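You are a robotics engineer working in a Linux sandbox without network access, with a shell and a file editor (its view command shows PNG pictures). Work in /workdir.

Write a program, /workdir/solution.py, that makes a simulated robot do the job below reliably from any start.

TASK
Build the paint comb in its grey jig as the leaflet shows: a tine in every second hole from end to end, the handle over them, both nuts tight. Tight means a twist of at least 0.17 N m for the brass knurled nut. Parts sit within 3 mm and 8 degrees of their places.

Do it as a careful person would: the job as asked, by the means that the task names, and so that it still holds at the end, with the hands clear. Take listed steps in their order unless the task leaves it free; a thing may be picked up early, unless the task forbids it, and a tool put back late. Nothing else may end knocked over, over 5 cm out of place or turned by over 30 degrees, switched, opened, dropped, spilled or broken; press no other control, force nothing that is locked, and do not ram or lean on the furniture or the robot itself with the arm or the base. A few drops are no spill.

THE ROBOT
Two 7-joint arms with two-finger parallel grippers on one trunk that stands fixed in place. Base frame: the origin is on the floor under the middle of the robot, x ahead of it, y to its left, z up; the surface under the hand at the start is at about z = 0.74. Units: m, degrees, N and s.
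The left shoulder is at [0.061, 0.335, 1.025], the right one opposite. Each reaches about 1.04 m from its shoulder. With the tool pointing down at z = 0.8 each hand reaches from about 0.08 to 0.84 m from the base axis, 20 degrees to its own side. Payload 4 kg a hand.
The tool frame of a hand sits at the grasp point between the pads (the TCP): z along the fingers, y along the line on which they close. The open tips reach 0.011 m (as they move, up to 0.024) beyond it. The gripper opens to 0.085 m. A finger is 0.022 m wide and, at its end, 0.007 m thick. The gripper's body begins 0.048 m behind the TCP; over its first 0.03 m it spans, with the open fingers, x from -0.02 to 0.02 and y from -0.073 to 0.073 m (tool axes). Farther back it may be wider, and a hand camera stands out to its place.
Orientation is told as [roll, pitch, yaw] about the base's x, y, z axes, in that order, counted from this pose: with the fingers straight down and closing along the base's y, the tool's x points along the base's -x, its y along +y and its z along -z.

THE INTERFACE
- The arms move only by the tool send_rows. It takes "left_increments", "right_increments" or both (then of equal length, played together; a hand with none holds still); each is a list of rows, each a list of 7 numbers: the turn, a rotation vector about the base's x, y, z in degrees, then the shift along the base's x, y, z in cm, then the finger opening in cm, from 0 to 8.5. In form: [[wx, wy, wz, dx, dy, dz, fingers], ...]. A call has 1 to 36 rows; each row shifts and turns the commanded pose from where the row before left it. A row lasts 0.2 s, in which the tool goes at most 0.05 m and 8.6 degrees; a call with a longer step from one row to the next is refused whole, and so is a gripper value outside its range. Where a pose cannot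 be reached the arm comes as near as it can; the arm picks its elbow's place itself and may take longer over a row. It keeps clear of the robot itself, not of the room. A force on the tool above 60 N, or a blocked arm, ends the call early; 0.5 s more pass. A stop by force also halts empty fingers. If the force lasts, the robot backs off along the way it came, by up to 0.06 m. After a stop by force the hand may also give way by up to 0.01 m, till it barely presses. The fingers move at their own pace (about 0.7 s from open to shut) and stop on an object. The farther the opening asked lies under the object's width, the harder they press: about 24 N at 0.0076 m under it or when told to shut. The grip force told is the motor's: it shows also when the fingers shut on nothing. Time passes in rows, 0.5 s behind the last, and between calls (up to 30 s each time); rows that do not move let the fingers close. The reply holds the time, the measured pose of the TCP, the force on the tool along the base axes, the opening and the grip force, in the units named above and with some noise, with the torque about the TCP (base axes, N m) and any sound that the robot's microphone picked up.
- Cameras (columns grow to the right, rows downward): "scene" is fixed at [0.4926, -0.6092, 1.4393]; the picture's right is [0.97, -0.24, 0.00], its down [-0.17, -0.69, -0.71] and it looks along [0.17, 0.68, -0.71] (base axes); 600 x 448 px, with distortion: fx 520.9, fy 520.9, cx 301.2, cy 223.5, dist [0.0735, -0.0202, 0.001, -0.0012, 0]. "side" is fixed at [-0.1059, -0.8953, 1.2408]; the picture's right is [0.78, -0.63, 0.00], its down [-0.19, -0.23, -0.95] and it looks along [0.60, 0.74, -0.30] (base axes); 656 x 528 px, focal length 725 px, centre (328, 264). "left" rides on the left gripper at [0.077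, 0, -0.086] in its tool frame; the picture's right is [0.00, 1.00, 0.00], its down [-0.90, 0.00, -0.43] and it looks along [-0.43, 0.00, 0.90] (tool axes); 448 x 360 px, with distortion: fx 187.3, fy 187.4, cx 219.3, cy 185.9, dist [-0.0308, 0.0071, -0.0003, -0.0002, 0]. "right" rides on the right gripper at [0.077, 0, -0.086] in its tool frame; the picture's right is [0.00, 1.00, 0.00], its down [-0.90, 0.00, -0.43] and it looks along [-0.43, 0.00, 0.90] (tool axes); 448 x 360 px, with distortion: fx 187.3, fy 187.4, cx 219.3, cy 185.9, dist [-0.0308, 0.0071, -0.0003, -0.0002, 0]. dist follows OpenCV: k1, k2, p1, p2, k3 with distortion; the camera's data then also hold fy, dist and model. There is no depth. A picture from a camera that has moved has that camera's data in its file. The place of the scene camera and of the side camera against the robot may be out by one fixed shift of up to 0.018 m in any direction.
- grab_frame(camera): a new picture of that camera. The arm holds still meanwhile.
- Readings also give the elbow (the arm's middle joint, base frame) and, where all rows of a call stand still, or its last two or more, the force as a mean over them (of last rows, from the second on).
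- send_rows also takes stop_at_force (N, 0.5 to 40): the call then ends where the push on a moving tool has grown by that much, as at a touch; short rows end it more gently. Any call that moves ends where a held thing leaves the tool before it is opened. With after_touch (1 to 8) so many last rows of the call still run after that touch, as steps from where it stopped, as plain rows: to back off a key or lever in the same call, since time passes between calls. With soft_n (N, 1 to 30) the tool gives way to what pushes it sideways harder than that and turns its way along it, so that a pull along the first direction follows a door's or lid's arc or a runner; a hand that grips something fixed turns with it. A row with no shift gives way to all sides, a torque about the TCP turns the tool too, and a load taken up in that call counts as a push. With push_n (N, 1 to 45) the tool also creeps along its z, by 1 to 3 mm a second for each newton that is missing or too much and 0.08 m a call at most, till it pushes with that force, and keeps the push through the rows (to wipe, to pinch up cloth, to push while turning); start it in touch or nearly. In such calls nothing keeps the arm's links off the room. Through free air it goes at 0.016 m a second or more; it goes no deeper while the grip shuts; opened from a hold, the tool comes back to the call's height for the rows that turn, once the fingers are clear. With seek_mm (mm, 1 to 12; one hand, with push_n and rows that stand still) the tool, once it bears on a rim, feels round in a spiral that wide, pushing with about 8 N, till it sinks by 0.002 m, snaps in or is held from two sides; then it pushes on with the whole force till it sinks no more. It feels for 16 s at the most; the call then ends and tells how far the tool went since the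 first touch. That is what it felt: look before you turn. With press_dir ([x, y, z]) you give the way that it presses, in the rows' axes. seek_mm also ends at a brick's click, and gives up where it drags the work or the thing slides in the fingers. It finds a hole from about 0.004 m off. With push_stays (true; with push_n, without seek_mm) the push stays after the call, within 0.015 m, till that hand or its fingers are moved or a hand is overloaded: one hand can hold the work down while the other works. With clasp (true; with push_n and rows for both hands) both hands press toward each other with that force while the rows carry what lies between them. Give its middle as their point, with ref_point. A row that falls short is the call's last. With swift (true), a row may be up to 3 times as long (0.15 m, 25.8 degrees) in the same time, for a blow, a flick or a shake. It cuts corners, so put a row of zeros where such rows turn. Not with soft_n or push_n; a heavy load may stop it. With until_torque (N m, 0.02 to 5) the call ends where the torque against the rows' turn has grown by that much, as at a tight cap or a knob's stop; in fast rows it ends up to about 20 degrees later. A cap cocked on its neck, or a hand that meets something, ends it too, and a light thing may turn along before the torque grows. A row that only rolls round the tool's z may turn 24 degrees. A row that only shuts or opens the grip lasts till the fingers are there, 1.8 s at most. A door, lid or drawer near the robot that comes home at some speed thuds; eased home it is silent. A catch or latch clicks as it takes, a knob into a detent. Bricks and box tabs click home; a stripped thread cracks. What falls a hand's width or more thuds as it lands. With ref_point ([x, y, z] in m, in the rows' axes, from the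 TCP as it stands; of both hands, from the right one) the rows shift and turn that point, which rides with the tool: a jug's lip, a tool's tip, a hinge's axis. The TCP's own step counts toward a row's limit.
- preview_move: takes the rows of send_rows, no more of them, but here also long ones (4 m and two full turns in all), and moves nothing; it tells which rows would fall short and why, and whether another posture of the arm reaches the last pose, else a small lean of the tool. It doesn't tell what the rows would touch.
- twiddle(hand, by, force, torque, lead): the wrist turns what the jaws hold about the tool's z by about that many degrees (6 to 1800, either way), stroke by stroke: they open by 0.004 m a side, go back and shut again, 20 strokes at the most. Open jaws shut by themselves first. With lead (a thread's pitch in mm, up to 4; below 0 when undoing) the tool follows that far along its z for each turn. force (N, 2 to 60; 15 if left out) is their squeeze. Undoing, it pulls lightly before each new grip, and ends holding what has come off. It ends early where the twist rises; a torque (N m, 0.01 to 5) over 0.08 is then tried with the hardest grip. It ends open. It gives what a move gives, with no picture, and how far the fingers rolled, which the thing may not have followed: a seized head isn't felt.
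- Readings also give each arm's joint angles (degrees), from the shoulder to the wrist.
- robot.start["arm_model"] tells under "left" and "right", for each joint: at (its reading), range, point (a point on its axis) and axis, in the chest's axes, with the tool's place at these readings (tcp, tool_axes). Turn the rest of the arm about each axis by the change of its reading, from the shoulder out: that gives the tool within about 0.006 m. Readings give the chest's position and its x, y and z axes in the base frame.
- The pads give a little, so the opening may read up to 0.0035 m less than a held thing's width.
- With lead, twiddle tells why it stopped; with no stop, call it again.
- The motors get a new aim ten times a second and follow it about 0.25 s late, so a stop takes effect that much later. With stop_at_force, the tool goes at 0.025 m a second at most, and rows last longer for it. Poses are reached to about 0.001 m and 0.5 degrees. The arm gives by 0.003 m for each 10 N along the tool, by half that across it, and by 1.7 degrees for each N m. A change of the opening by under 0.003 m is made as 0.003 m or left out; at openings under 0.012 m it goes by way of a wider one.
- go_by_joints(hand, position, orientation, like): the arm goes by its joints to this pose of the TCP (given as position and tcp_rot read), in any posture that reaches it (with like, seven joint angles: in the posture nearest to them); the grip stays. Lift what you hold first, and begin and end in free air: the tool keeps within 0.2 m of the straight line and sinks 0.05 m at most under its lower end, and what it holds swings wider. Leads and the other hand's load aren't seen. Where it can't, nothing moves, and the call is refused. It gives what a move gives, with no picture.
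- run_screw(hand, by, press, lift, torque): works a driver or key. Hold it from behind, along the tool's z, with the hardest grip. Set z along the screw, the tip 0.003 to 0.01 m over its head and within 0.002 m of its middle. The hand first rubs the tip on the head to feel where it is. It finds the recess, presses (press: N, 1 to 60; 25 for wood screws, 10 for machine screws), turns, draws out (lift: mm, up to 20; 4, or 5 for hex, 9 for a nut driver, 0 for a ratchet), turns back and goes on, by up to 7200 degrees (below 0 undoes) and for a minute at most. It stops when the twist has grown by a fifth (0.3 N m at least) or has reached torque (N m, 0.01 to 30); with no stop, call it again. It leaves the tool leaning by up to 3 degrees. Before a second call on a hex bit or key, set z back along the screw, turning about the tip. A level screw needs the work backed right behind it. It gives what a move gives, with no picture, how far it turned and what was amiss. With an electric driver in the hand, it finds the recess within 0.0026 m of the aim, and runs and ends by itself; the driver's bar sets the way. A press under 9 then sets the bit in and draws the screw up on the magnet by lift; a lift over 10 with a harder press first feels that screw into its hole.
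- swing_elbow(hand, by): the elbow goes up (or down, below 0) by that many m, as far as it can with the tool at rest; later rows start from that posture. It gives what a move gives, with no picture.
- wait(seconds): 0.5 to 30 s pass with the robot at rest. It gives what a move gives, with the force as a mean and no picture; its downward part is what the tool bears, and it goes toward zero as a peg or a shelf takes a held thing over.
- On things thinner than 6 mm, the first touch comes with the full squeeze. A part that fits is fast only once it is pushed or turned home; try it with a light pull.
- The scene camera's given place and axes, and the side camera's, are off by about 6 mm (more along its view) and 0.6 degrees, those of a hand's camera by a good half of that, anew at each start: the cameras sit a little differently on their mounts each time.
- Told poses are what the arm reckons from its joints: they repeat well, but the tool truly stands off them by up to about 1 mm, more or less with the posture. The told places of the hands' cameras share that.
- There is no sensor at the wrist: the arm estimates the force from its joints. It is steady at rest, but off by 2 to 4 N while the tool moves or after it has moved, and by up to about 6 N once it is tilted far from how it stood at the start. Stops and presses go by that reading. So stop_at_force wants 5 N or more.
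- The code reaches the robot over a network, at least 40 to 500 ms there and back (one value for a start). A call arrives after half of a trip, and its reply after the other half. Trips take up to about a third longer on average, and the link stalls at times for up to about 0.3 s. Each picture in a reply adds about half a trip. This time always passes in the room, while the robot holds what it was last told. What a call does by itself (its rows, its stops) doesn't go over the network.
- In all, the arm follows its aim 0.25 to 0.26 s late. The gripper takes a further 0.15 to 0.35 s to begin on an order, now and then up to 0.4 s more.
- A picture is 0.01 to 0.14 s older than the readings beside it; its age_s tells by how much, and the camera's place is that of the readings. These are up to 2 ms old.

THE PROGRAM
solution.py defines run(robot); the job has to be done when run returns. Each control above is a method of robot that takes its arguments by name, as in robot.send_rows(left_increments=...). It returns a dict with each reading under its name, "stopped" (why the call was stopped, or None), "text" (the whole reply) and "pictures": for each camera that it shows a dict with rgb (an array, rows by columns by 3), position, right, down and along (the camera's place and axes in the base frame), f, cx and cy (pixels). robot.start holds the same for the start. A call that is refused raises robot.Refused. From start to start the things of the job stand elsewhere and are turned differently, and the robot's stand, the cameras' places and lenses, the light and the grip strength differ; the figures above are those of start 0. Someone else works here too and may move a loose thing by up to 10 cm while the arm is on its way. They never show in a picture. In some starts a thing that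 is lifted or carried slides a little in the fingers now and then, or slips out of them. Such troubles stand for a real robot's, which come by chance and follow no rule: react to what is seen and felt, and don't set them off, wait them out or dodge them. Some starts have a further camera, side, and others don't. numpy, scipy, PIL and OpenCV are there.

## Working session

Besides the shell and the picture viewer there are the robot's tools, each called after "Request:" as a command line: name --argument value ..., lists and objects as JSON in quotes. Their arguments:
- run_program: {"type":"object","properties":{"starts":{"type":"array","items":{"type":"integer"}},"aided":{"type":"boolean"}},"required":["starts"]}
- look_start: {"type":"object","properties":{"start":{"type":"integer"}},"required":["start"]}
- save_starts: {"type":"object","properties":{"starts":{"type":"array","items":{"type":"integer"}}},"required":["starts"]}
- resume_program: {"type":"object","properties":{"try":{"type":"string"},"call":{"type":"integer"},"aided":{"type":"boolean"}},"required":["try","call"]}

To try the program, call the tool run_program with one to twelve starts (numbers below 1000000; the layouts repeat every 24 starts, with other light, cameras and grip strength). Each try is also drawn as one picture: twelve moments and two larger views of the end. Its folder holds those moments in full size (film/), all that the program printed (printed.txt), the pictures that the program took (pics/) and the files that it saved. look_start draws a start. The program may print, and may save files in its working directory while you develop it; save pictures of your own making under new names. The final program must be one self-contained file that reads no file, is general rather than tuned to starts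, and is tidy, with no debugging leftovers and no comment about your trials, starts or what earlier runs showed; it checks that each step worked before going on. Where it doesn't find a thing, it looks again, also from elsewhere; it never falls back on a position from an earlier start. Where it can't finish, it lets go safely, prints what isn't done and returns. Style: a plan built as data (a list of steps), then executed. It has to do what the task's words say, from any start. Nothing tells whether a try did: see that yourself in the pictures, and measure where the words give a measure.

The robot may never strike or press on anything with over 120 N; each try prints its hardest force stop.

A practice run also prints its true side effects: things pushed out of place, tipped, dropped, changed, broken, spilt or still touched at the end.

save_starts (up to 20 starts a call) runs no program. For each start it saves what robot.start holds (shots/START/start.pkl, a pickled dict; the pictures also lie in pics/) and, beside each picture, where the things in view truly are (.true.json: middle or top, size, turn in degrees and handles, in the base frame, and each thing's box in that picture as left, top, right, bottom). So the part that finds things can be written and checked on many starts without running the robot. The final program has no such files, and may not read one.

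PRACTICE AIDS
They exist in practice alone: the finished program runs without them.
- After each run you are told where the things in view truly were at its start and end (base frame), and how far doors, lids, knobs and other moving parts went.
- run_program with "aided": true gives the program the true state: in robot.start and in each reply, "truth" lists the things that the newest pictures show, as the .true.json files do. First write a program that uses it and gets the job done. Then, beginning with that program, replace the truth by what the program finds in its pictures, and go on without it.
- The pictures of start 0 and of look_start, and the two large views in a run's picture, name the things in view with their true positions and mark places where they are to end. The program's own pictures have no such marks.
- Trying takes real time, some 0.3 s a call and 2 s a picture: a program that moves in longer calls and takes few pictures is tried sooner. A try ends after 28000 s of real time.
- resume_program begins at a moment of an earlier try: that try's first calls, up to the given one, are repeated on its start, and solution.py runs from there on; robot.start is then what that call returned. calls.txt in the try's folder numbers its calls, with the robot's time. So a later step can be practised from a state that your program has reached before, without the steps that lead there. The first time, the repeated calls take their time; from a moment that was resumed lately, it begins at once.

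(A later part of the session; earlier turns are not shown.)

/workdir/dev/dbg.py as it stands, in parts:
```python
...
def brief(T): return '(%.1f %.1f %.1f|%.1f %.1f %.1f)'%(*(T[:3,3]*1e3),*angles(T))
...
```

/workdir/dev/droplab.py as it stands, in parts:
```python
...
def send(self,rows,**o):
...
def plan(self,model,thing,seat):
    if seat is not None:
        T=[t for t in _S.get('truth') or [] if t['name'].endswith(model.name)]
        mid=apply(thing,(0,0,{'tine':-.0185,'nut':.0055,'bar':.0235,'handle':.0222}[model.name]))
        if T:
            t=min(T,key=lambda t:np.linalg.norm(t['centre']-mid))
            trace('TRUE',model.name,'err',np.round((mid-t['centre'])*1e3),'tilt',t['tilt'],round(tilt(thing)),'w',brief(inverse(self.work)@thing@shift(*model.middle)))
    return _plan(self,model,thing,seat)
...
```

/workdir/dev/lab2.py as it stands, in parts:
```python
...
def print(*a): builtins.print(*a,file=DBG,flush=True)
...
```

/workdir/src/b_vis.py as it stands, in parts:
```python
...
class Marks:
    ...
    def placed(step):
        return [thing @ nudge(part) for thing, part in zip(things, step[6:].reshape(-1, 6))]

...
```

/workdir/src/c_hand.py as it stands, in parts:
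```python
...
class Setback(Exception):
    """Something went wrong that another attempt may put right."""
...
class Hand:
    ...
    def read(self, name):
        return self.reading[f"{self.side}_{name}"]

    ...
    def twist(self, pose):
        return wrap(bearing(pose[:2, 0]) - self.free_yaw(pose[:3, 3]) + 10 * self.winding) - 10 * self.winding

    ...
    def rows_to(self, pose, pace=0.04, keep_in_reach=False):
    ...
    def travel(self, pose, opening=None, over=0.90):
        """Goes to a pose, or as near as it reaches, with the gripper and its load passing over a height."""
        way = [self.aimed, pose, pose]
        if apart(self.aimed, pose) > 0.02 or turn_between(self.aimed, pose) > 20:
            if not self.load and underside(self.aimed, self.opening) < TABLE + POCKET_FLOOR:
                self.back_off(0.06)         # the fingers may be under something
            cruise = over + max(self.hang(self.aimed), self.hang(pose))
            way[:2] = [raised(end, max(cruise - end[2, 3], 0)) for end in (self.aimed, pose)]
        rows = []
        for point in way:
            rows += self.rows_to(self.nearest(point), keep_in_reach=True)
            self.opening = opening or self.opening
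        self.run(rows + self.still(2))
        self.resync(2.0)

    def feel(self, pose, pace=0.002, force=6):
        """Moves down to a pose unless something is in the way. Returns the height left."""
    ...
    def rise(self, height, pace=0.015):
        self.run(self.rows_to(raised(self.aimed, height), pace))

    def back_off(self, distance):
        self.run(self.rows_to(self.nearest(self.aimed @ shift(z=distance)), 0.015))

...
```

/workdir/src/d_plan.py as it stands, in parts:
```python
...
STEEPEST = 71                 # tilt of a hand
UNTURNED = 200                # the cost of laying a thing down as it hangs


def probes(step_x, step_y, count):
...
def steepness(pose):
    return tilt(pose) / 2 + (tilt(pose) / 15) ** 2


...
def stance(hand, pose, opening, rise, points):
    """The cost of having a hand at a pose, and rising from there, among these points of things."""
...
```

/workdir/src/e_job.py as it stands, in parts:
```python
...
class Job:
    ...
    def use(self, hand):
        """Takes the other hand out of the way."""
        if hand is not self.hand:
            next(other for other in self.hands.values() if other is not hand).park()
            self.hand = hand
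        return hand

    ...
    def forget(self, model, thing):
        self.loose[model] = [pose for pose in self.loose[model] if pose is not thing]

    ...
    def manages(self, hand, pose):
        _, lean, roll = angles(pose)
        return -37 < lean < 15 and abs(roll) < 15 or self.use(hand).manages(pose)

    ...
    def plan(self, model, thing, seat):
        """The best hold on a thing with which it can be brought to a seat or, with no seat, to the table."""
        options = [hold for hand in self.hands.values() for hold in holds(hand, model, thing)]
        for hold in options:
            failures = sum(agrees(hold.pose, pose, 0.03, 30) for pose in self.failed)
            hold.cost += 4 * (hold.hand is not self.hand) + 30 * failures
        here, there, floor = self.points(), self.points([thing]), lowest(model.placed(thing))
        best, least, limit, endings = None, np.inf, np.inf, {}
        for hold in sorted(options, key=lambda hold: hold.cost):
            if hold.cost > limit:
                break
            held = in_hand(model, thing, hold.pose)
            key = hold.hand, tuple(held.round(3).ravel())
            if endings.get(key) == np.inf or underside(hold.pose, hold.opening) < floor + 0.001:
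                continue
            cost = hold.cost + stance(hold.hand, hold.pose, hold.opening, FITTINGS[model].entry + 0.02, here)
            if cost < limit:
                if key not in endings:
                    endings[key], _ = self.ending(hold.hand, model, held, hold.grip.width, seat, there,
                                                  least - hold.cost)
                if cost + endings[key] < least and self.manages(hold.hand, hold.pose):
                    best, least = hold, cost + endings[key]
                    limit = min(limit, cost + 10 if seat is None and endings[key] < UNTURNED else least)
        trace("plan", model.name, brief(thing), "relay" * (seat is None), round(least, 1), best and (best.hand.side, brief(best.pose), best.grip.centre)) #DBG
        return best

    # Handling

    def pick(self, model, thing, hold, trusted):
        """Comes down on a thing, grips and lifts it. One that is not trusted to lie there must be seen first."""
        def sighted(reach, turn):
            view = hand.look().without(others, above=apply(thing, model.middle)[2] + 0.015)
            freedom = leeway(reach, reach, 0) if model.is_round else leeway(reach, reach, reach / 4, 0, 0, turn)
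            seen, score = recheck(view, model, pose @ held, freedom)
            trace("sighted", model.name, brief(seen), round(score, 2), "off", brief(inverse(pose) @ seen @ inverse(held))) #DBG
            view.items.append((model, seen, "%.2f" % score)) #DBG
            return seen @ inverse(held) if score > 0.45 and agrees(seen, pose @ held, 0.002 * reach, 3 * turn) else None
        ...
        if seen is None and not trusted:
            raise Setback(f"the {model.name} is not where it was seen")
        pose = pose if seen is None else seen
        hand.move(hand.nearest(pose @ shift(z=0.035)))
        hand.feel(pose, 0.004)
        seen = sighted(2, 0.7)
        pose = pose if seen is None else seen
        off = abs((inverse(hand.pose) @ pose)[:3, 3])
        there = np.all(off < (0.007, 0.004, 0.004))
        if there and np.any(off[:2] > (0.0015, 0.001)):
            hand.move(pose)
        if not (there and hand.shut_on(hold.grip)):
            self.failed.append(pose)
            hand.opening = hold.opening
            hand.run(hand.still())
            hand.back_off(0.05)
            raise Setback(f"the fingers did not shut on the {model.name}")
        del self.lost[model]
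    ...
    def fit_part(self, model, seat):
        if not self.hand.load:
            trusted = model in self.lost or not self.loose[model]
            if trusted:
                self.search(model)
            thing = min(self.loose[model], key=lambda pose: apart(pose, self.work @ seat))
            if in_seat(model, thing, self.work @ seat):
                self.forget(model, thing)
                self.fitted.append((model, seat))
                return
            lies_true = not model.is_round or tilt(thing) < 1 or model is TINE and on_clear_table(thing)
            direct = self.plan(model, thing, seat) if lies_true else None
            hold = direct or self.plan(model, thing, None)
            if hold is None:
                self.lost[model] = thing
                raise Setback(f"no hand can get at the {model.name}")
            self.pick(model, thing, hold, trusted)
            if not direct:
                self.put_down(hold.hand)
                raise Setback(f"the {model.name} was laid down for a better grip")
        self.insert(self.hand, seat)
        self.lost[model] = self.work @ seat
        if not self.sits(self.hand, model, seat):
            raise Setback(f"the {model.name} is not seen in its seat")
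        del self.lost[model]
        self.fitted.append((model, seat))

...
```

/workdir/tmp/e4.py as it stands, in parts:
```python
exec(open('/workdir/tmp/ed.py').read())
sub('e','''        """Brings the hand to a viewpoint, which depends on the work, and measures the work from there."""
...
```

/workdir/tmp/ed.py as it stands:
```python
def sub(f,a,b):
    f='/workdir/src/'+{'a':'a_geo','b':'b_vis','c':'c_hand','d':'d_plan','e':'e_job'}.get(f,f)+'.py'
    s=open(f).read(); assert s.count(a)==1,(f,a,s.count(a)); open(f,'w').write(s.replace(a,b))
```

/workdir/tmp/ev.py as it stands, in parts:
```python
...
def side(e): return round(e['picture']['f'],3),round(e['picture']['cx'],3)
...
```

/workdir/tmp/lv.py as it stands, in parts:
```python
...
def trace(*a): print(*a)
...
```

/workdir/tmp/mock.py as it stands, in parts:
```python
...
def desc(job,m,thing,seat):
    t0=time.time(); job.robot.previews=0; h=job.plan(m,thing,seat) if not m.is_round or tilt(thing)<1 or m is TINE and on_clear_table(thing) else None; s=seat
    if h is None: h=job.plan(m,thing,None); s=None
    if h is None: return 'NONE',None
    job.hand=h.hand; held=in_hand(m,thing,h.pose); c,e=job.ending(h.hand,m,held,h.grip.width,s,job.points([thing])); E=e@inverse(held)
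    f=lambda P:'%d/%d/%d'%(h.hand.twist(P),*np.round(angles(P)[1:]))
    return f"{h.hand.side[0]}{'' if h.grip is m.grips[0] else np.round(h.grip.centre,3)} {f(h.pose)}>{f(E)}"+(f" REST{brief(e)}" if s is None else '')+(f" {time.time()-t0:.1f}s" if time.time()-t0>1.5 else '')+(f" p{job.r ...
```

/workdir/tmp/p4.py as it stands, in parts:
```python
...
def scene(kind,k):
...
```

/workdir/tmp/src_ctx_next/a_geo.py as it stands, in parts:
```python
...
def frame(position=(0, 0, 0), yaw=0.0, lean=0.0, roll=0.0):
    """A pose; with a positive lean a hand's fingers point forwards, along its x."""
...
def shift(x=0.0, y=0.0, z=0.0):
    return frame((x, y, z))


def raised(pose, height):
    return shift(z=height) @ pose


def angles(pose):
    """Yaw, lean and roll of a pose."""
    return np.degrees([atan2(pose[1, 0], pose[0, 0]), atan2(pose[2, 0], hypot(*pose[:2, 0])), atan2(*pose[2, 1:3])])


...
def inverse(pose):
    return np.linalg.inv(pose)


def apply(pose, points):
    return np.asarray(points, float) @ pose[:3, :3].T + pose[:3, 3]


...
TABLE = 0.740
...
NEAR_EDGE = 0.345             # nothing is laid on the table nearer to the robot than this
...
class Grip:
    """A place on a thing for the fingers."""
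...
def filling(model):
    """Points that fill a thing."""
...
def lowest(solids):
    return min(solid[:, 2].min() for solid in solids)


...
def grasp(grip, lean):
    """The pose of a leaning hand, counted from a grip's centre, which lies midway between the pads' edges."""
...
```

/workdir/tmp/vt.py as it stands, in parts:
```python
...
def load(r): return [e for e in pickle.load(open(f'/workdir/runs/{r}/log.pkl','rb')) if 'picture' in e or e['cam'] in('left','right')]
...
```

```bash
cd /workdir && cat > tmp/e5.py <<'EOF'
exec(open('/workdir/tmp/ed.py').read())
# planning of a drag
open('/workdir/src/d_plan.py','a').write('''

def escapes(body, points):
    """Level shifts that take a thing, given by its points, away from others; the least crowded way comes first."""
    others = cKDTree(points[points[:, 2] > body[:, 2].min() + 0.002])

    def crowding(way):
        distances = others.query(body + np.linspace(0.2, 1, 5)[:, None, None] * way, distance_upper_bound=0.05)[0]
        return np.exp(-distances / 0.008).mean(1).max() + 0.1 * np.exp(-distances[-1] / 0.02).mean()

    ways = [length * frame(yaw=yaw)[:3, 0] for length in (0.04, 0.07) for yaw in range(0, 360, 20)]
    return sorted((way for way in ways if body[:, 0].min() + way[0] > NEAR_EDGE), key=crowding)


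def touches(hand, body, points):
    """Poses, with their costs, in which the shut fingertips rest on the top of a thing."""
    top = body[body[:, 2] > body[:, 2].max() - 0.0025]
    inner = top[np.argsort(np.linalg.norm(top - body.mean(0), axis=1))[:max(len(top) // 4, 5)]]
    spot = np.r_[inner.mean(0)[:2], body[:, 2].max()]
    poses = [frame(spot, yaw) @ grasp(FINGERTIPS, lean) for yaw in range(0, 360, 15) for lean in range(-70, 31, 10)]
    return [(steepness(pose) + stance(hand, pose, 0.0, 0.02, points), hand, pose) for pose in poses]
''')
sub('d','''UNTURNED = 200                # the cost of laying a thing down as it hangs
''','''UNTURNED = 200                # the cost of laying a thing down as it hangs
FINGERTIPS = Grip((0, 0, 0), 1, 0.0, 0.0001)
''')
sub('e','''        here, there, floor = self.points(), self.points([thing]), lowest(model.placed(thing))
''','''        there, floor = self.points([thing]), lowest(model.placed(thing))
        here = np.vstack([there, apply(thing, filling(model))])
''')
sub('e','''    # Handling

''','''    def plan_drag(self, model, thing):
        """A hand, its pose on a thing and a shift that brings the thing to where it can be gripped, or towards there."""
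        body, points = apply(thing, filling(model)), self.points()
        options = sorted((option for hand in self.hands.values() for option in touches(hand, body, points)),
                         key=lambda option: option[0])
        drags = []
        for way in escapes(body, points)[:12]:
            for cost, hand, pose in options:
                path = [shift(*share * way) @ pose for share in (0.25, 0.5, 0.75, 1)]
                if cost < np.inf and all(stance(hand, step, 0.0, 0.02, points) < np.inf for step in path) \\
                        and self.manages(hand, pose):
                    drags.append((hand, pose, way))
                    break
        return next((drag for drag in drags if self.plan(model, shift(*drag[2]) @ thing, None)), drags and drags[0])

    # Handling

    def drag(self, model, thing):
        """Presses the shut fingertips on a thing that cannot be gripped and draws it towards the open."""
        self.forget(model, thing)
        self.lost[model] = thing
        drag = self.plan_drag(model, thing)
        if not drag:
            raise Setback(f"no hand can get at the {model.name}")
        hand, pose, way = drag
        trace("drag", model.name, brief(thing), hand.side, brief(pose), np.round(way * 1000)) #DBG
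        self.use(hand).travel(raised(pose, 0.005) @ shift(z=0.06), 0.0)
        hand.feel(raised(pose, 0.005), 0.004)
        if 0.001 < hand.feel(raised(pose, -0.008)) < 0.012:
            hand.rise(-0.002)
            hand.send(hand.rows_to(shift(*way) @ hand.aimed, 0.004), stop_at_force=15)
            self.lost[model] = shift(*way / 2) @ thing
        hand.rise(0.006)
        hand.back_off(0.05)
        raise Setback(f"the {model.name} had to be drawn into the open")

''')
sub('e','''            if hold is None:
                self.lost[model] = thing
                raise Setback(f"no hand can get at the {model.name}")
            self.pick''','''            if hold is None:
                self.drag(model, thing)
            self.pick''')
sub('e','''        there = np.all(off < (0.007, 0.004, 0.004))
''','''        there = np.all(off < (0.007, 0.004, 0.006))
''')
sub('c','''            self.opening = opening or self.opening
''','''            self.opening = self.opening if opening is None else opening
''')
EOF
python tmp/e5.py && cat > tmp/p5.py <<'EOF'
# drags for parts with no grip
import sys; A=sys.argv[:]; sys.argv=sys.argv[:2]
exec(open('/workdir/tmp/p4.py').read())
def two(k):
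    job,model,T,seat,n=scene(A[1],k); s=''
    for i in range(4):
        o=inverse(job.work)@T; c=apply(o,model.middle); w=apply(T,model.middle)
        d,_=desc(job,model,T,seat)
        if d!='NONE': return s and s+' OK%d'%i
        s=s or f'{k} L{n} ({w[0]:.2f},{w[1]:.2f}) w({c[0]*1e3:.0f},{c[1]*1e3:.0f},{c[2]*1e3:.0f}) {np.round(angles(o)).astype(int)}'
        job.forget(model,T); t0=time.time(); g=job.plan_drag(model,T)
        if not g: return s+' STUCK'
        h,pose,way=g; s+=f' | {h.side[0]} {h.twist(pose):.0f}/{angles(pose)[1]:.0f} by w{np.round(job.work[:3,:3].T@way*1e3)[:2].astype(int)} {time.time()-t0:.0f}s'
        T=shift(*way)@T; c=apply(inverse(job.work)@T,model.middle)
        if abs(c[0])>.135 or abs(c[1])>.05: T=raised(T,TABLE-lowest(model.placed(T)))
        job.loose[model]=[T]
    return s+' ENDLESS'
for r in Pool(2).map(two,range(int(A[2]),int(A[3]))):
    if r: print(r)
EOF
time python tmp/p5.py h 0 120; time python tmp/p5.py t 0 120
```

```text
4 L4 (0.77,0.15) w(-45,42,-29) [  -2    0 -100] | l 15/-20 by w[ 0 70] 1s | l -1/-30 by w[ 0 70] 1s | l -2/-40 by w[ 0 40] 0s | l -3/-50 by w[ 0 40] 0s ENDLESS
7 L7 (0.81,0.13) w(-32,82,-39) [  1   0 100] | l -0/-30 by w[ 0 70] 1s | l -1/-40 by w[ 0 40] 0s | l -2/-50 by w[ 0 40] 0s | l -3/-60 by w[ 0 40] 0s ENDLESS
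8 L8 (0.77,0.15) w(78,-40,-20) [-4  0  0] | l -45/-20 by w[-13 -69] 0s OK1
9 L9 (0.77,0.22) w(35,91,-35) [ 5  0 80] | l -5/-20 by w[ 0 70] 1s | l -6/-30 by w[ 0 40] 0s | l -7/-30 by w[ 0 40] 0s | l -7/-40 by w[ 0 40] 0s ENDLESS
11 L11 (0.77,0.16) w(-56,94,-39) [   7    0 -100] | l -1/-20 by w[-24  66] 1s | l -3/-30 by w[ 0 40] 0s | l -4/-30 by w[ 0 40] 0s | l -4/-40 by w[ 0 40] 0s ENDLESS
23 L23 (0.80,0.23) w(-78,72,-30) [1 0 0] | l -7/-30 by w[ 0 70] 1s | l -7/-30 by w[ 0 40] 1s | l 7/-40 by w[ 0 40] 1s | l 7/-50 by w[ 0 40] 1s ENDLESS
38 L14 (0.73,0.19) w(-40,48,-29) [  2   0 100] | l -3/-20 by w[24 66] 0s OK1
39 L15 (0.77,0.19) w(-42,89,-35) [-7  0 80] | l -4/-20 by w[ 0 70] 1s | l -5/-30 by w[ 0 40] 0s | l -5/-30 by w[ 0 40] 0s | l -6/-40 by w[ 0 40] 0s ENDLESS
42 L18 (0.78,0.11) w(-65,105,-35) [ 2  0 80] | l 2/-30 by w[ 0 70] 1s | l 0/-30 by w[ 0 40] 0s | l -0/-40 by w[ 0 40] 0s | l -1/-50 by w[ 0 40] 0s ENDLESS
48 L0 (0.59,0.01) w(38,-43,-29) [ -5   0 100] | l 31/0 by w[ 24 -66] 1s OK1
50 L2 (0.64,0.17) w(-16,-38,-25) [  0   0 -80] | l 1/0 by w[  0 -70] 0s OK1
52 L4 (0.82,0.14) w(-42,91,-30) [-10   0   0] | l -1/-30 by w[ 0 70] 1s | l -2/-40 by w[ 0 40] 1s | l -3/-50 by w[ 0 40] 1s | l -3/-60 by w[ 0 40] 1s ENDLESS
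59 L11 (0.59,0.05) w(52,-84,-39) [   0    0 -100] | l -2/0 by w[  0 -70] 0s OK1
77 L5 (0.75,0.09) w(77,46,-25) [ -8   0 -80] | l 20/-10 by w[19 67] 0s OK1
84 L12 (0.59,0.06) w(39,-37,-29) [ -1   0 100] | l 28/10 by w[ 24 -66] 0s OK1
85 L13 (0.58,0.09) w(-40,-46,-25) [ 10   0 -80] | l -5/0 by w[  0 -70] 1s OK1
87 L15 (0.63,0.11) w(37,-44,-29) [ -10    0 -100] | l 7/0 by w[  0 -70] 0s OK1
88 L16 (0.67,0.12) w(33,41,-20) [5 0 0] | l 4/-10 by w[24 66] 0s OK1
94 L22 (0.73,0.21) w(46,49,-20) [2 0 0] | l -4/0 by w[-6 70] 0s OK1
95 L23 (0.68,0.15) w(-0,-47,-25) [ -1   0 -80] | l 2/0 by w[  0 -70] 0s OK1
96 L0 (0.55,0.10) w(-50,-80,-39) [   4    0 -100] | r 2/0 by w[  0 -70] 0s OK1
99 L3 (0.59,-0.00) w(-41,-42,-25) [ 3  0 80] | l -28/0 by w[-42 -56] 0s OK1
100 L4 (0.68,0.08) w(15,-46,-25) [  7   0 -80] | l 7/0 by w[  0 -70] 0s OK1
101 L5 (0.73,0.09) w(51,37,-29) [ 16   0 100] | l 19/-10 by w[-5 70] 0s OK1
114 L18 (0.71,0.03) w(17,32,-29) [ -5   0 100] | l 25/-20 by w[ 0 70] 0s OK1
118 L22 (0.73,0.10) w(70,-49,-25) [-24   0 -80] | r -3/-20 by w[ 49 -49] 0s OK1
0 L0 (0.64,-0.02) w(73,8,-35) [67 84  0] STUCK
2 L2 (0.72,0.12) w(32,41,-35) [158  84   0] | l 18/-20 by w[ 0 70] 0s OK1
9 L9 (0.70,0.32) w(-68,19,-35) [10 84  0] STUCK
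11 L11 (0.70,0.10) w(-0,18,-35) [100  84   0] STUCK
44 L20 (0.74,0.31) w(-108,64,-45) [149  84   0] | l 2/-10 by w[ 0 70] 0s OK1
47 L23 (0.77,0.21) w(-61,39,-35) [55 84  0] | l 10/-10 by w[26 31] 0s OK1
55 L7 (0.77,0.10) w(-2,46,-35) [-16  84   0] | l 3/-20 by w[ 0 70] 0s OK1
62 L14 (0.74,0.03) w(120,59,-45) [175  84   0] | l 24/-20 by w[ 0 70] 0s OK1
68 L20 (0.70,0.19) w(8,20,-35) [154  84   0] STUCK
74 L2 (0.71,0.14) w(7,32,-35) [-29  84   0] STUCK
78 L6 (0.74,0.15) w(133,3,-35) [-91  84   0] | l -61/-60 by w[ 68 -15] 0s OK1
93 L21 (0.62,0.14) w(14,-7,-35) [-113   84    0] | l 20/-70 by w[ 24 -66] 0s OK1
102 L6 (0.68,0.10) w(59,-7,-35) [-71  84   0] STUCK
115 L19 (0.64,0.17) w(33,8,-35) [26 84  0] STUCK
real	0m30.106s
user	0m56.395s
sys	0m0.095s

real	0m11.248s
user	0m21.061s
sys	0m0.096s
```

```bash
cd /workdir && python - <<'EOF'
import json,glob
for n in range(24):
    T={}
    for f in glob.glob(f'/workdir/shots/{n}/**/*.true.json',recursive=True):
        j=json.load(open(f)); j=j['things'] if isinstance(j,dict) else j
        for t in j: T[t['name']]=t
    l=T.get('comb leaflet'); g=T['grey comb jig']
    print(n,g['centre'][:2],g['yaw'],l and (l['centre'],l.get('size'),l['yaw'],round(l['centre'][0]-g['centre'][0],3)))
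EOF
```

```text
0 [0.628, 0.05] -90.0 None
1 [0.678, 0.15] -90.0 None
2 [0.678, 0.15] -90.0 ([0.939, 0.162, 0.873], [0.42, 0.193, 0.265], -89.0, 0.261)
3 [0.624, 0.044] -173.0 None
4 [0.728, 0.1] -90.0 None
5 [0.668, 0.065] 166.0 None
6 [0.629, 0.077] -148.0 ([0.9, 0.093, 0.873], [0.42, 0.193, 0.265], -91.0, 0.271)
7 [0.728, 0.1] -90.0 None
8 [0.684, 0.16] 21.0 None
9 [0.678, 0.25] -90.0 ([0.943, 0.25, 0.873], [0.42, 0.193, 0.265], -90.0, 0.265)
10 [0.677, 0.07] -177.0 None
11 [0.678, 0.1] -90.0 None
12 [0.628, 0.1] -90.0 None
13 [0.628, 0.05] -90.0 None
14 [0.678, 0.15] -90.0 None
15 [0.678, 0.15] -90.0 None
16 [0.628, 0.15] -90.0 ([0.877, 0.163, 0.873], [0.42, 0.193, 0.265], -92.0, 0.249)
17 [0.628, 0.25] -90.0 ([0.893, 0.26, 0.873], [0.42, 0.193, 0.265], -92.0, 0.265)
18 [0.678, 0.05] -90.0 None
19 [0.628, 0.2] -90.0 None
20 [0.678, 0.2] -90.0 None
21 [0.628, 0.15] -90.0 None
22 [0.674, 0.17] 165.0 None
23 [0.728, 0.15] -90.0 None
```

```bash
cd /workdir; ls; wc -l src/*.py; cat src/a_geo.py
```

```text
build.py
dev
pics
runs
shots
solution.py
src
start0
tmp
  277 src/a_geo.py
  475 src/b_vis.py
  245 src/c_hand.py
  145 src/d_plan.py
  626 src/e_job.py
 1768 total
"""Builds the paint comb in its jig: the bar, five tines, the handle and two nuts.

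Poses are 4 x 4 matrices in the base frame, lengths are in metres and angles in degrees.
The frame of a hand sits at the TCP, with z towards the wrist, y along the line on which
the fingers close and x away from the camera. The frame of a thing sits under its middle,
with x along its length; that of a tine sits under its head.
"""
import copy
from dataclasses import dataclass, replace
from functools import lru_cache
from itertools import product
from math import acos, asin, atan2, cos, degrees, hypot, radians, sin, tan

import cv2
import numpy as np
from scipy import fft, ndimage
from scipy.spatial import ConvexHull, cKDTree
from scipy.spatial.transform import Rotation


# ------------------------------------------------------------------ geometry

def frame(position=(0, 0, 0), yaw=0.0, lean=0.0, roll=0.0):
    """A pose; with a positive lean a hand's fingers point forwards, along its x."""
    (cy, sy), (cl, sl), (cr, sr) = ((cos(radians(angle)), sin(radians(angle))) for angle in (yaw, lean, roll))
    return np.array([[cy * cl, -cy * sl * sr - sy * cr, sy * sr - cy * sl * cr, position[0]],
                     [sy * cl, cy * cr - sy * sl * sr, -sy * sl * cr - cy * sr, position[1]],
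                     [sl, cl * sr, cl * cr, position[2]],
                     [0, 0, 0, 1.0]])


def shift(x=0.0, y=0.0, z=0.0):
    return frame((x, y, z))


def raised(pose, height):
    return shift(z=height) @ pose


def angles(pose):
    """Yaw, lean and roll of a pose."""
    return np.degrees([atan2(pose[1, 0], pose[0, 0]), atan2(pose[2, 0], hypot(*pose[:2, 0])), atan2(*pose[2, 1:3])])


def bearing(vector):
    return degrees(atan2(vector[1], vector[0]))


def nudge(step):
    """The small motion given by a shift and a rotation vector in radians."""
    pose = np.eye(4)
    pose[:3, :3] = cv2.Rodrigues(np.array(step[3:], float))[0]
    pose[:3, 3] = step[:3]
    return pose


def inverse(pose):
    return np.linalg.inv(pose)


def apply(pose, points):
    return np.asarray(points, float) @ pose[:3, :3].T + pose[:3, 3]


def apart(one, other):
    """The level distance between two poses."""
    return float(np.linalg.norm(one[:2, 3] - other[:2, 3]))


def turn_between(one, other):
    return degrees(acos(np.clip((np.sum(one[:3, :3] * other[:3, :3]) - 1) / 2, -1, 1)))


def tilt(pose):
    return degrees(acos(np.clip(pose[2, 2], -1, 1)))


def wrap(angle, period=360.0):
    return (angle + period / 2) % period - period / 2


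def longest_direction(points, weights=None):
    return np.linalg.eigh(np.cov(np.transpose(points), aweights=weights))[1][:, -1]


def leeway(x, y, z, roll=0.0, lean=0.0, yaw=0.0):
    """How far a pose may be out along and about its own axes, in millimetres and degrees."""
    return np.r_[np.array([x, y, z]) / 1000, np.radians([roll, lean, yaw])]


def ramp(value, low, high):
    return np.clip((value - low) / (high - low), 0, 1)


def box(xs, ys, zs):
    return np.array([(x, y, z) for x in xs for y in ys for z in zs], float)


def drum(radius, zs, x=0.0):
    turn = np.linspace(0, 2 * np.pi, 20, endpoint=False)
    return np.array([(x + radius * np.cos(a), radius * np.sin(a), z) for a in turn for z in zs])


def span(half):
    return -half, half


# ------------------------------------------------------------------ the things

TABLE = 0.740
BOARD = TABLE + 0.009
NEAR_EDGE = 0.345             # nothing is laid on the table nearer to the robot than this
RACK_HEIGHT = 0.050
POCKET_FLOOR = 0.052          # over the table
POCKET_DEPTH = 0.009
BAR_HEIGHT = 0.016
HOLE_PITCH = 0.0175
STUD_PLACES = (-0.094, 0.094)
STUD_HEIGHT = 0.031
SHAFT = 0.048
HEAD_HEIGHT = 0.011
LYING_TILT = 84.5             # of a tine that lies on its head's rim and its tip
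LYING_HEIGHT = 0.0068         # of the middle of its head then
PLATE_HEIGHT = 0.019          # of the handle, where the nuts bear
NUT_HEIGHT = 0.011
THREAD_PITCH = 0.001
THREAD_LENGTH = 0.006         # from where a nut first rests down to the handle


@dataclass(frozen=True)
class Grip:
    """A place on a thing for the fingers."""
    centre: tuple
    axis: int                 # the axis of the thing along which they close; on round things 1 is any across its z
    width: float
    depth: float              # how far the fingertips go past the centre
    cost: float = 0.0


@dataclass(frozen=True, eq=False)
class Model:
    name: str
    tint: str                 # the colour class of its surface
    solids: tuple             # convex pieces, as their corners
    plan: tuple               # length and width seen from above, and the height of that outline
    levels: tuple             # the heights at which it stands upright, the likeliest first
    freedom: np.ndarray       # how far it may be from a first guess
    least_score: float
    count: int = 1
    rods: tuple = ()          # thin steel parts, which its silhouette leaves out: x, radius and the ends' heights
    holes: tuple = ()
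    bore: float = 0.0
    grips: tuple = ()

    @property
    def is_round(self):
        return self.plan[0] == self.plan[1]

    @property
    def middle(self):
        return np.array([0, 0, max(solid[:, 2].max() for solid in self.solids) / 2])

    def placed(self, pose):
        rods = [drum(radius, heights, x) for x, radius, heights in self.rods]
        return [apply(pose, solid) for solid in (*self.solids, *rods)]

    def moved(self, pose):
        return replace(self, solids=tuple(apply(pose, solid) for solid in self.solids), rods=(),
                       holes=tuple(apply(pose, hole) for hole in self.holes))


JIG = Model("jig", "dark",
            (box(span(0.135), span(0.05), (0, 0.010)),
             *(box((s * 0.0875, s * 0.1158), span(0.0205), (0.010, POCKET_FLOOR + POCKET_DEPTH)) for s in (-1, 1))),
            (0.27, 0.10, 0.010), (TABLE,), leeway(10, 10, 0, 0, 0, 4), 0.6)
BAR = Model("bar", "beech", (box(span(0.11), span(0.014), (0, BAR_HEIGHT)),),
            (0.22, 0.030, 0.012), (BOARD, TABLE), leeway(10, 10, 5, 0, 1.5, 4), 0.55,
            rods=tuple((x, 0.003, (BAR_HEIGHT, BAR_HEIGHT + STUD_HEIGHT)) for x in STUD_PLACES),
            holes=tuple((k * HOLE_PITCH, 0, BAR_HEIGHT) for k in range(-4, 5)), bore=0.0044,
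            grips=tuple(Grip((x, 0, 0.008), axis, width, depth, 400 * abs(x)) for x in (0, -0.03, 0.03, -0.06, 0.06)
                        for axis, width, depth in ((1, 0.028, 0.004), (2, BAR_HEIGHT, 0.001))))
HANDLE = Model("handle", "teal",
               (box(span(0.1098), span(0.0138), (HEAD_HEIGHT, PLATE_HEIGHT)),
                box(span(0.042), span(0.0077), (PLATE_HEIGHT, 0.0442)),
                *(box((s * 0.082, s * 0.1098), span(0.0138), (0, HEAD_HEIGHT)) for s in (-1, 1))),
               (0.22, 0.030, 0.017), (BOARD, TABLE), leeway(10, 10, 5, 0, 2.5, 4), 0.55,
               holes=tuple((x, 0, PLATE_HEIGHT) for x in STUD_PLACES), bore=0.007,
               grips=(Grip((0, 0, 0.0316), 1, 0.018, 0.0086),
                      *(Grip((x, 0, 0.0278), 2, 0.0335, 0.003, 400 * abs(x)) for x in (0, -0.028, 0.028)),
                      *(Grip((x, 0, 0.015), 1, 0.028, 0.004, 40 + 400 * abs(x)) for x in (0, -0.06, 0.06))))
RACK = Model("rack", "beech", (box(span(0.11), span(0.011), (0, RACK_HEIGHT)),),
             (0.22, 0.030, 0.040), (BOARD,), leeway(10, 10, 0, 0, 0, 4), 0.5)
TINE = Model("tine", "green", (drum(0.0063, (0, HEAD_HEIGHT)),),
             (0.014, 0.014, 0.0055), (BOARD + RACK_HEIGHT, TABLE + POCKET_FLOOR + BAR_HEIGHT), leeway(5, 5, 0), 0.6,
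             count=5, rods=((0, 0.002, (-SHAFT, 0)),),
             grips=(Grip((0, 0, 0.0055), 1, 0.013, 0.0038), Grip((0, 0, -0.0185), 2, SHAFT + HEAD_HEIGHT, 0.0032, 170)))
NUT = Model("nut", "brass", (drum(0.0123, (0, NUT_HEIGHT)),),
            (0.026, 0.026, 0.0055), (BOARD, TABLE), leeway(5, 5, 0), 0.6, count=2,
            grips=(Grip((0, 0, 0.0055), 1, 0.0245, 0.0035),))
STUD = Model("stud", "not teal", (drum(0.003, (0, STUD_HEIGHT - PLATE_HEIGHT)),),
             (0.006, 0.006, 0.012), (), leeway(2.5, 2.5, 0), 0.5)
OTHER_FACE = frame((0, 0, NUT_HEIGHT), roll=180)


def on_clear_table(pose):
    """Whether a thing lies on the strip of bare table in front of the robot."""
    return pose[0, 3] < 0.425 and pose[2, 3] < TABLE + 0.015


@lru_cache(maxsize=64)
def filling(model):
    """Points that fill a thing."""
    points = []
    for solid in model.placed(np.eye(4)):
        low, high = solid.min(0), solid.max(0)
        inside = box(*(np.linspace(a, b, int((b - a) / 0.008) + 2) for a, b in zip(low, high)))
        if len(solid) > 8:
            out = inside[:, :2] - (low + high)[:2] / 2
            inside[:, :2] -= out * (1 - (high - low)[0] / np.maximum(2 * np.hypot(*out.T), (high - low)[0]))[:, None]
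        points.append(inside)
    return np.vstack(points)


# ------------------------------------------------------------------ the gripper

def fingertip(opening):
    """How far the fingertips reach beyond the TCP."""
    return np.sqrt(0.0568 ** 2 - (opening / 2 - 0.00545) ** 2) - 0.032


def finger_solids(opening):
    """The fingers and their links, as convex pieces in the frame of the hand."""
    tip, half = -fingertip(opening), opening / 2
    solids = [box(span(0.02), span(0.04), (0.055, 0.08))]
    for s in (-1, 1):
        pad = box(span(0.011), (s * half, s * (half + 0.007)), (tip, tip + 0.038))
        back = box(span(0.008), (s * (half + 0.007), s * (half + 0.018)), (tip + 0.014, tip + 0.05))
        joint = box(span(0.0195), (s * (half + 0.003), s * (half + 0.016)), (tip + 0.044, tip + 0.06))
        link = box(span(0.014), (s * (half + 0.016), s * (half + 0.036)), (tip + 0.046, tip + 0.06))
        knuckle = box(span(0.0195), (s * 0.010, s * (0.045 + half / 2)), (0.066, 0.08))
        solids += [np.vstack([pad, back]), np.vstack([joint, link, knuckle])]
    return solids


@lru_cache
def gripper_hulls(opening):
    body = box(span(0.045), span(0.045), (0.08, 0.25))
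    camera = box((-0.105, -0.04), span(0.045), (0.072, 0.125))
    return [(solid, np.unique(ConvexHull(solid).equations.round(6), axis=0))
            for solid in finger_solids(opening) + [body, camera]]


def lowest(solids):
    return min(solid[:, 2].min() for solid in solids)


def underside(hand_pose, opening):
    """The height of the gripper's lowest point."""
    return lowest(apply(hand_pose, solid) for solid, _ in gripper_hulls(opening))


def clearance(hand_pose, opening, points):
    """The distance from the gripper to the nearest of the points, up to a centimetre; those under it do not count."""
    local = apply(inverse(hand_pose), points[points[:, 2] > underside(hand_pose, opening) - 0.001])
    local = local[(abs(local[:, 1]) < 0.09) & (abs(local[:, 0] + 0.03) < 0.085)]
    return min((faces[:, :3] @ local.T + faces[:, 3:]).max(0).min(initial=0.01) for _, faces in gripper_hulls(opening))


@lru_cache(maxsize=None)
def grasp(grip, lean):
    """The pose of a leaning hand, counted from a grip's centre, which lies midway between the pads' edges."""
    slope = max(tan(radians(abs(lean))), 1e-6)
    ahead = (min(grip.depth / slope, 0.022 * hypot(1, slope) - grip.depth * slope) - grip.depth * slope) / 2
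    sign = 1 if lean > 0 else -1
    return frame((-sign * ahead, 0, -grip.depth), lean=lean) @ shift(sign * 0.011, 0, fingertip(grip.width))
```

```bash
cd /workdir; cat src/c_hand.py
```

```text
# ------------------------------------------------------------------ moving

class Setback(Exception):
    """Something went wrong that another attempt may put right."""


class Slip(Setback):
    def __init__(self, model, pose):
        super().__init__(f"the {model.name} slipped out of the fingers")
        self.model, self.pose = model, pose


class Hand:
    """One arm. Its aim is the commanded x, y, z, yaw, lean and roll, with the yaw not wrapped."""

    REACH = 0.718             # from the shoulder to the wrist
    WRIST = 0.3095            # from the wrist to the TCP
    GRID = np.array([0.001, 0.001, 0.001, 0.5, 0.5, 0.5])

    def __init__(self, robot, side):
        self.robot, self.side, self.reading = robot, side, robot.start
        self.outwards = 1 if side == "left" else -1
        self.shoulder = np.array([0.061, 0.335 * self.outwards, 1.025])
        roll_axis = robot.start["arm_model"][side]["axis"][-1][2]
        self.winding = -np.sign(roll_axis * self.read("joint angles")[-1])
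        self.opening = 0.085
        self.mount = np.eye(4)
        self.load = self.held = None          # the model in the fingers, and its pose in the hand's frame
        self.width = 0.0                      # at which the fingers last stopped
        self.asked = []                       # steep poses, and whether the arm can take them up
        self.aim = np.zeros(6)
        self.resync()

    def read(self, name):
        return self.reading[f"{self.side}_{name}"]

    @property
    def pose(self):
        roll, pitch, yaw = self.read("tcp_rot")
        return frame(self.read("position"), yaw, -pitch, roll)

    @property
    def aimed(self):
        return frame(self.aim[:3], *self.aim[3:])

    def look(self):
        picture = self.robot.grab_frame(camera=self.side)["pictures"][self.side]
        return View(picture, self.pose, self.read("grip_width"), self.mount)

    def examine(self):
        """Measures whether the load has slid in the fingers. Returns the view, with the load left out."""
        view = self.look()
        if self.load:
            before = self.pose @ self.held
            freedom = leeway(0, 0.5, 4) if self.load.is_round else leeway(5, 0.7, 3, 0, 4, 0.7)
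            pose, score = recheck(view, self.load, before, freedom)
            trace("held", self.load.name, brief(inverse(before) @ pose), round(score, 2), "abs", brief(inverse(self.pose) @ pose)) #DBG
            view.items.append((self.load, pose, "%.2f" % score)) #DBG
            seen = inverse(self.pose) @ pose
            if score > 0.35 and (pose[2, 3] < before[2, 3] - 0.002 or not self.load.is_round):
                self.held = seen
            elif score > 0.7:
                self.held = shift(y=(seen - self.held)[1, 3]) @ self.held
            view.hide(self.load.placed(self.pose @ self.held))
        return view

    # What the arm can do

    def free_yaw(self, position):
        """The yaw at which the wrist has as much room to roll one way as the other."""
        return bearing(position[:2] - self.shoulder[:2]) + 180 * self.winding

    def twist(self, pose):
        return wrap(bearing(pose[:2, 0]) - self.free_yaw(pose[:3, 3]) + 10 * self.winding) - 10 * self.winding

    def shortfall(self, pose, spare=0.0):
        """The level shift that would bring a pose within reach, with so much to spare."""
        arm = pose[:3, 3] + self.WRIST * pose[:3, 2] - self.shoulder
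        level = hypot(*arm[:2])
        excess = max(level + spare - max(self.REACH ** 2 - arm[2] ** 2, 0) ** 0.5, 0)
        return arm * (1, 1, 0) * -excess / level

    def reaches(self, pose):
        return not self.shortfall(pose).any() and abs(self.twist(pose)) < 152

    def nearest(self, pose):
        return shift(*self.shortfall(pose)) @ pose

    def manages(self, pose):
        """Asks the robot whether the arm can go from here to a pose, unless it has asked about one much like it."""
        for other, answer in self.asked:
            if apart(pose, other) < 0.03 and turn_between(pose, other) < (3 if answer else 12):
                return answer
        way = [self.nearest(frame(point[:3], *point[3:])) for point in np.linspace(self.aim, self.aim_for(pose), 17)]
        rows = [self.row(before, after) for before, after in zip(way, way[1:])]
        text = self.robot.preview_move(**{f"{self.side}_increments": rows})["text"]
        trace("preview", self.side, brief(pose), text[:230]) #DBG
        self.asked.append((pose, "fall short" not in text))
        return self.asked[-1][1]

    # Rows and calls

    def resync(self, slack=0.0):
        """Takes over those parts of the measured pose that are off by more than slack steps of the grid.

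        Returns the largest of these errors.
        """
        error = np.r_[self.pose[:3, 3], angles(self.pose)] - self.aim
        error[3] = wrap(error[3])
        steps = np.round(error / self.GRID) * (abs(error / self.GRID) > slack)
        self.aim = self.aim + steps * self.GRID
        return abs(steps).max()

    def aim_for(self, pose):
        aim = np.r_[pose[:3, 3], self.free_yaw(pose[:3, 3]) + self.twist(pose), angles(pose)[1:]]
        return np.round(aim / self.GRID) * self.GRID

    def row(self, before, after, share=1.0):
        turn = Rotation.from_matrix(after[:3, :3] @ before[:3, :3].T).as_rotvec(degrees=True)
        return (share * np.r_[turn, 100 * (after - before)[:3, 3]]).tolist() + [100 * float(self.opening)]

    def rows_to(self, pose, pace=0.04, keep_in_reach=False):
        goal = self.aim_for(pose)
        change = goal - self.aim
        distance = np.linalg.norm(change[:3])
        only_rolls = distance < 0.003 and not goal[4:].any() and not self.aim[4:].any()
        most_turn = 20 if only_rolls else 8.4
        count = int(np.ceil(max(distance / pace, np.linalg.norm(change[3:]) / most_turn) - 1e-6))
        way = [frame(point[:3], *point[3:]) for point in np.linspace(self.aim, goal, count + 1)]
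        if keep_in_reach:
            way[1:-1] = [self.nearest(point) for point in way[1:-1]]
        rows = []
        for before, after in zip(way, way[1:]):
            parts = 1 + int(max(turn_between(before, after) / (most_turn + 0.1),
                                np.linalg.norm((after - before)[:3, 3]) / 0.049))
            rows += [self.row(before, after, 1 / parts)] * parts
        self.aim = goal
        return rows

    def still(self, count=1):
        return [[0.0] * 6 + [100 * float(self.opening)]] * count

    def send(self, rows, **options):
        """Plays rows. Returns whether they were stopped."""
        for first in range(0, len(rows), 36):
            self.reading = self.robot.send_rows(**{f"{self.side}_increments": rows[first:first + 36]}, **options)
            trace_call(self, len(rows[first:first + 36]), options) #DBG
            stopped = self.reading["stopped"]
            if stopped:
                self.resync()
            empty = self.read("grip_width") < (self.width + self.opening) / 2 or "left the" in (stopped or "")
            if self.load and empty:
                model, self.load = self.load, None
                raise Slip(model, self.pose @ self.held)
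            if stopped:
                return True
        return False

    def run(self, rows):
        if self.send(rows):
            raise Setback(f"the {self.side} arm was stopped: {self.reading['stopped']}")

    # Motions

    def move(self, pose, pace=0.04):
        """A straight move through free air that comes to rest on the pose."""
        for _ in range(3):
            self.run(self.rows_to(pose, pace) + self.still(2))
            error = self.resync(np.array([0.75, 0.75, 1.5, 1.5, 1.3, 1.3]))
            if not error:
                return
        if error > 3:
            raise Setback(f"the {self.side} arm fell short")

    def hang(self, pose):
        """How far the gripper and its load reach under the TCP."""
        solids = self.load.placed(pose @ self.held) if self.load else []
        return pose[2, 3] - min([underside(pose, self.opening)] + [lowest([solid]) for solid in solids])

    def travel(self, pose, opening=None, over=0.90):
        """Goes to a pose, or as near as it reaches, with the gripper and its load passing over a height."""
        way = [self.aimed, pose, pose]
        if apart(self.aimed, pose) > 0.02 or turn_between(self.aimed, pose) > 20:
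            if not self.load and underside(self.aimed, self.opening) < TABLE + POCKET_FLOOR:
                self.back_off(0.06)         # the fingers may be under something
            cruise = over + max(self.hang(self.aimed), self.hang(pose))
            way[:2] = [raised(end, max(cruise - end[2, 3], 0)) for end in (self.aimed, pose)]
        rows = []
        for point in way:
            rows += self.rows_to(self.nearest(point), keep_in_reach=True)
            self.opening = self.opening if opening is None else opening
        self.run(rows + self.still(2))
        self.resync(2.0)

    def feel(self, pose, pace=0.002, force=6):
        """Moves down to a pose unless something is in the way. Returns the height left."""
        for _ in range(4):
            before = self.pose[2, 3]
            stopped = self.send(self.rows_to(pose, pace), stop_at_force=force)
            if not stopped or before - self.pose[2, 3] < 0.001:
                break
        return self.pose[2, 3] - pose[2, 3]

    def rise(self, height, pace=0.015):
        self.run(self.rows_to(raised(self.aimed, height), pace))

    def back_off(self, distance):
        self.run(self.rows_to(self.nearest(self.aimed @ shift(z=distance)), 0.015))

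    def shut_on(self, grip):
        """Shuts the fingers. Returns whether they stopped at the grip's width."""
        self.opening = max(grip.width - 0.010, 0.0)
        self.run(self.still())
        self.width = self.read("grip_width")
        return -0.003 < self.width - grip.width < 0.005

    def release(self, play=0.008):
        self.load = None
        self.opening = min(self.width + play, 0.085)
        self.run(self.still())

    def lookouts(self):
        """Poses from which the camera overlooks the table."""
        for x, y in ((0.59, 0.36), (0.56, 0.10), (0.56, 0.62), (0.42, 0.25)) if self.side == "left" else \
                ((0.58, -0.15), (0.54, 0.08), (0.58, -0.36), (0.42, -0.10)):
            position = np.array([x, y, 1.05])
            yield frame(position, self.free_yaw(position) - 155 * self.winding)

    def circle(self, around, stations):
        """Views of a place. A station is the wrist's twist, how far the TCP is ahead, its height and its lean."""
        if self.twist(self.aimed) * self.winding > 0:
            stations = stations[::-1]
        views = []
        for twist, ahead, height, lean in stations:
            place = frame((*around[:2, 3], height), self.free_yaw(around[:3, 3]) + twist * self.winding)
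            self.travel(place @ frame((ahead, 0, 0), lean=lean), 0.085, 0.87)
            views.append(self.look())
        return views

    def park(self):
        position = np.array([0.41, 0.48 * self.outwards, 1.02])
        if np.linalg.norm(self.aim[:3] - position) > 0.01:
            self.travel(frame(position, self.free_yaw(position) + np.clip(self.twist(self.pose), -120, 120)))
```

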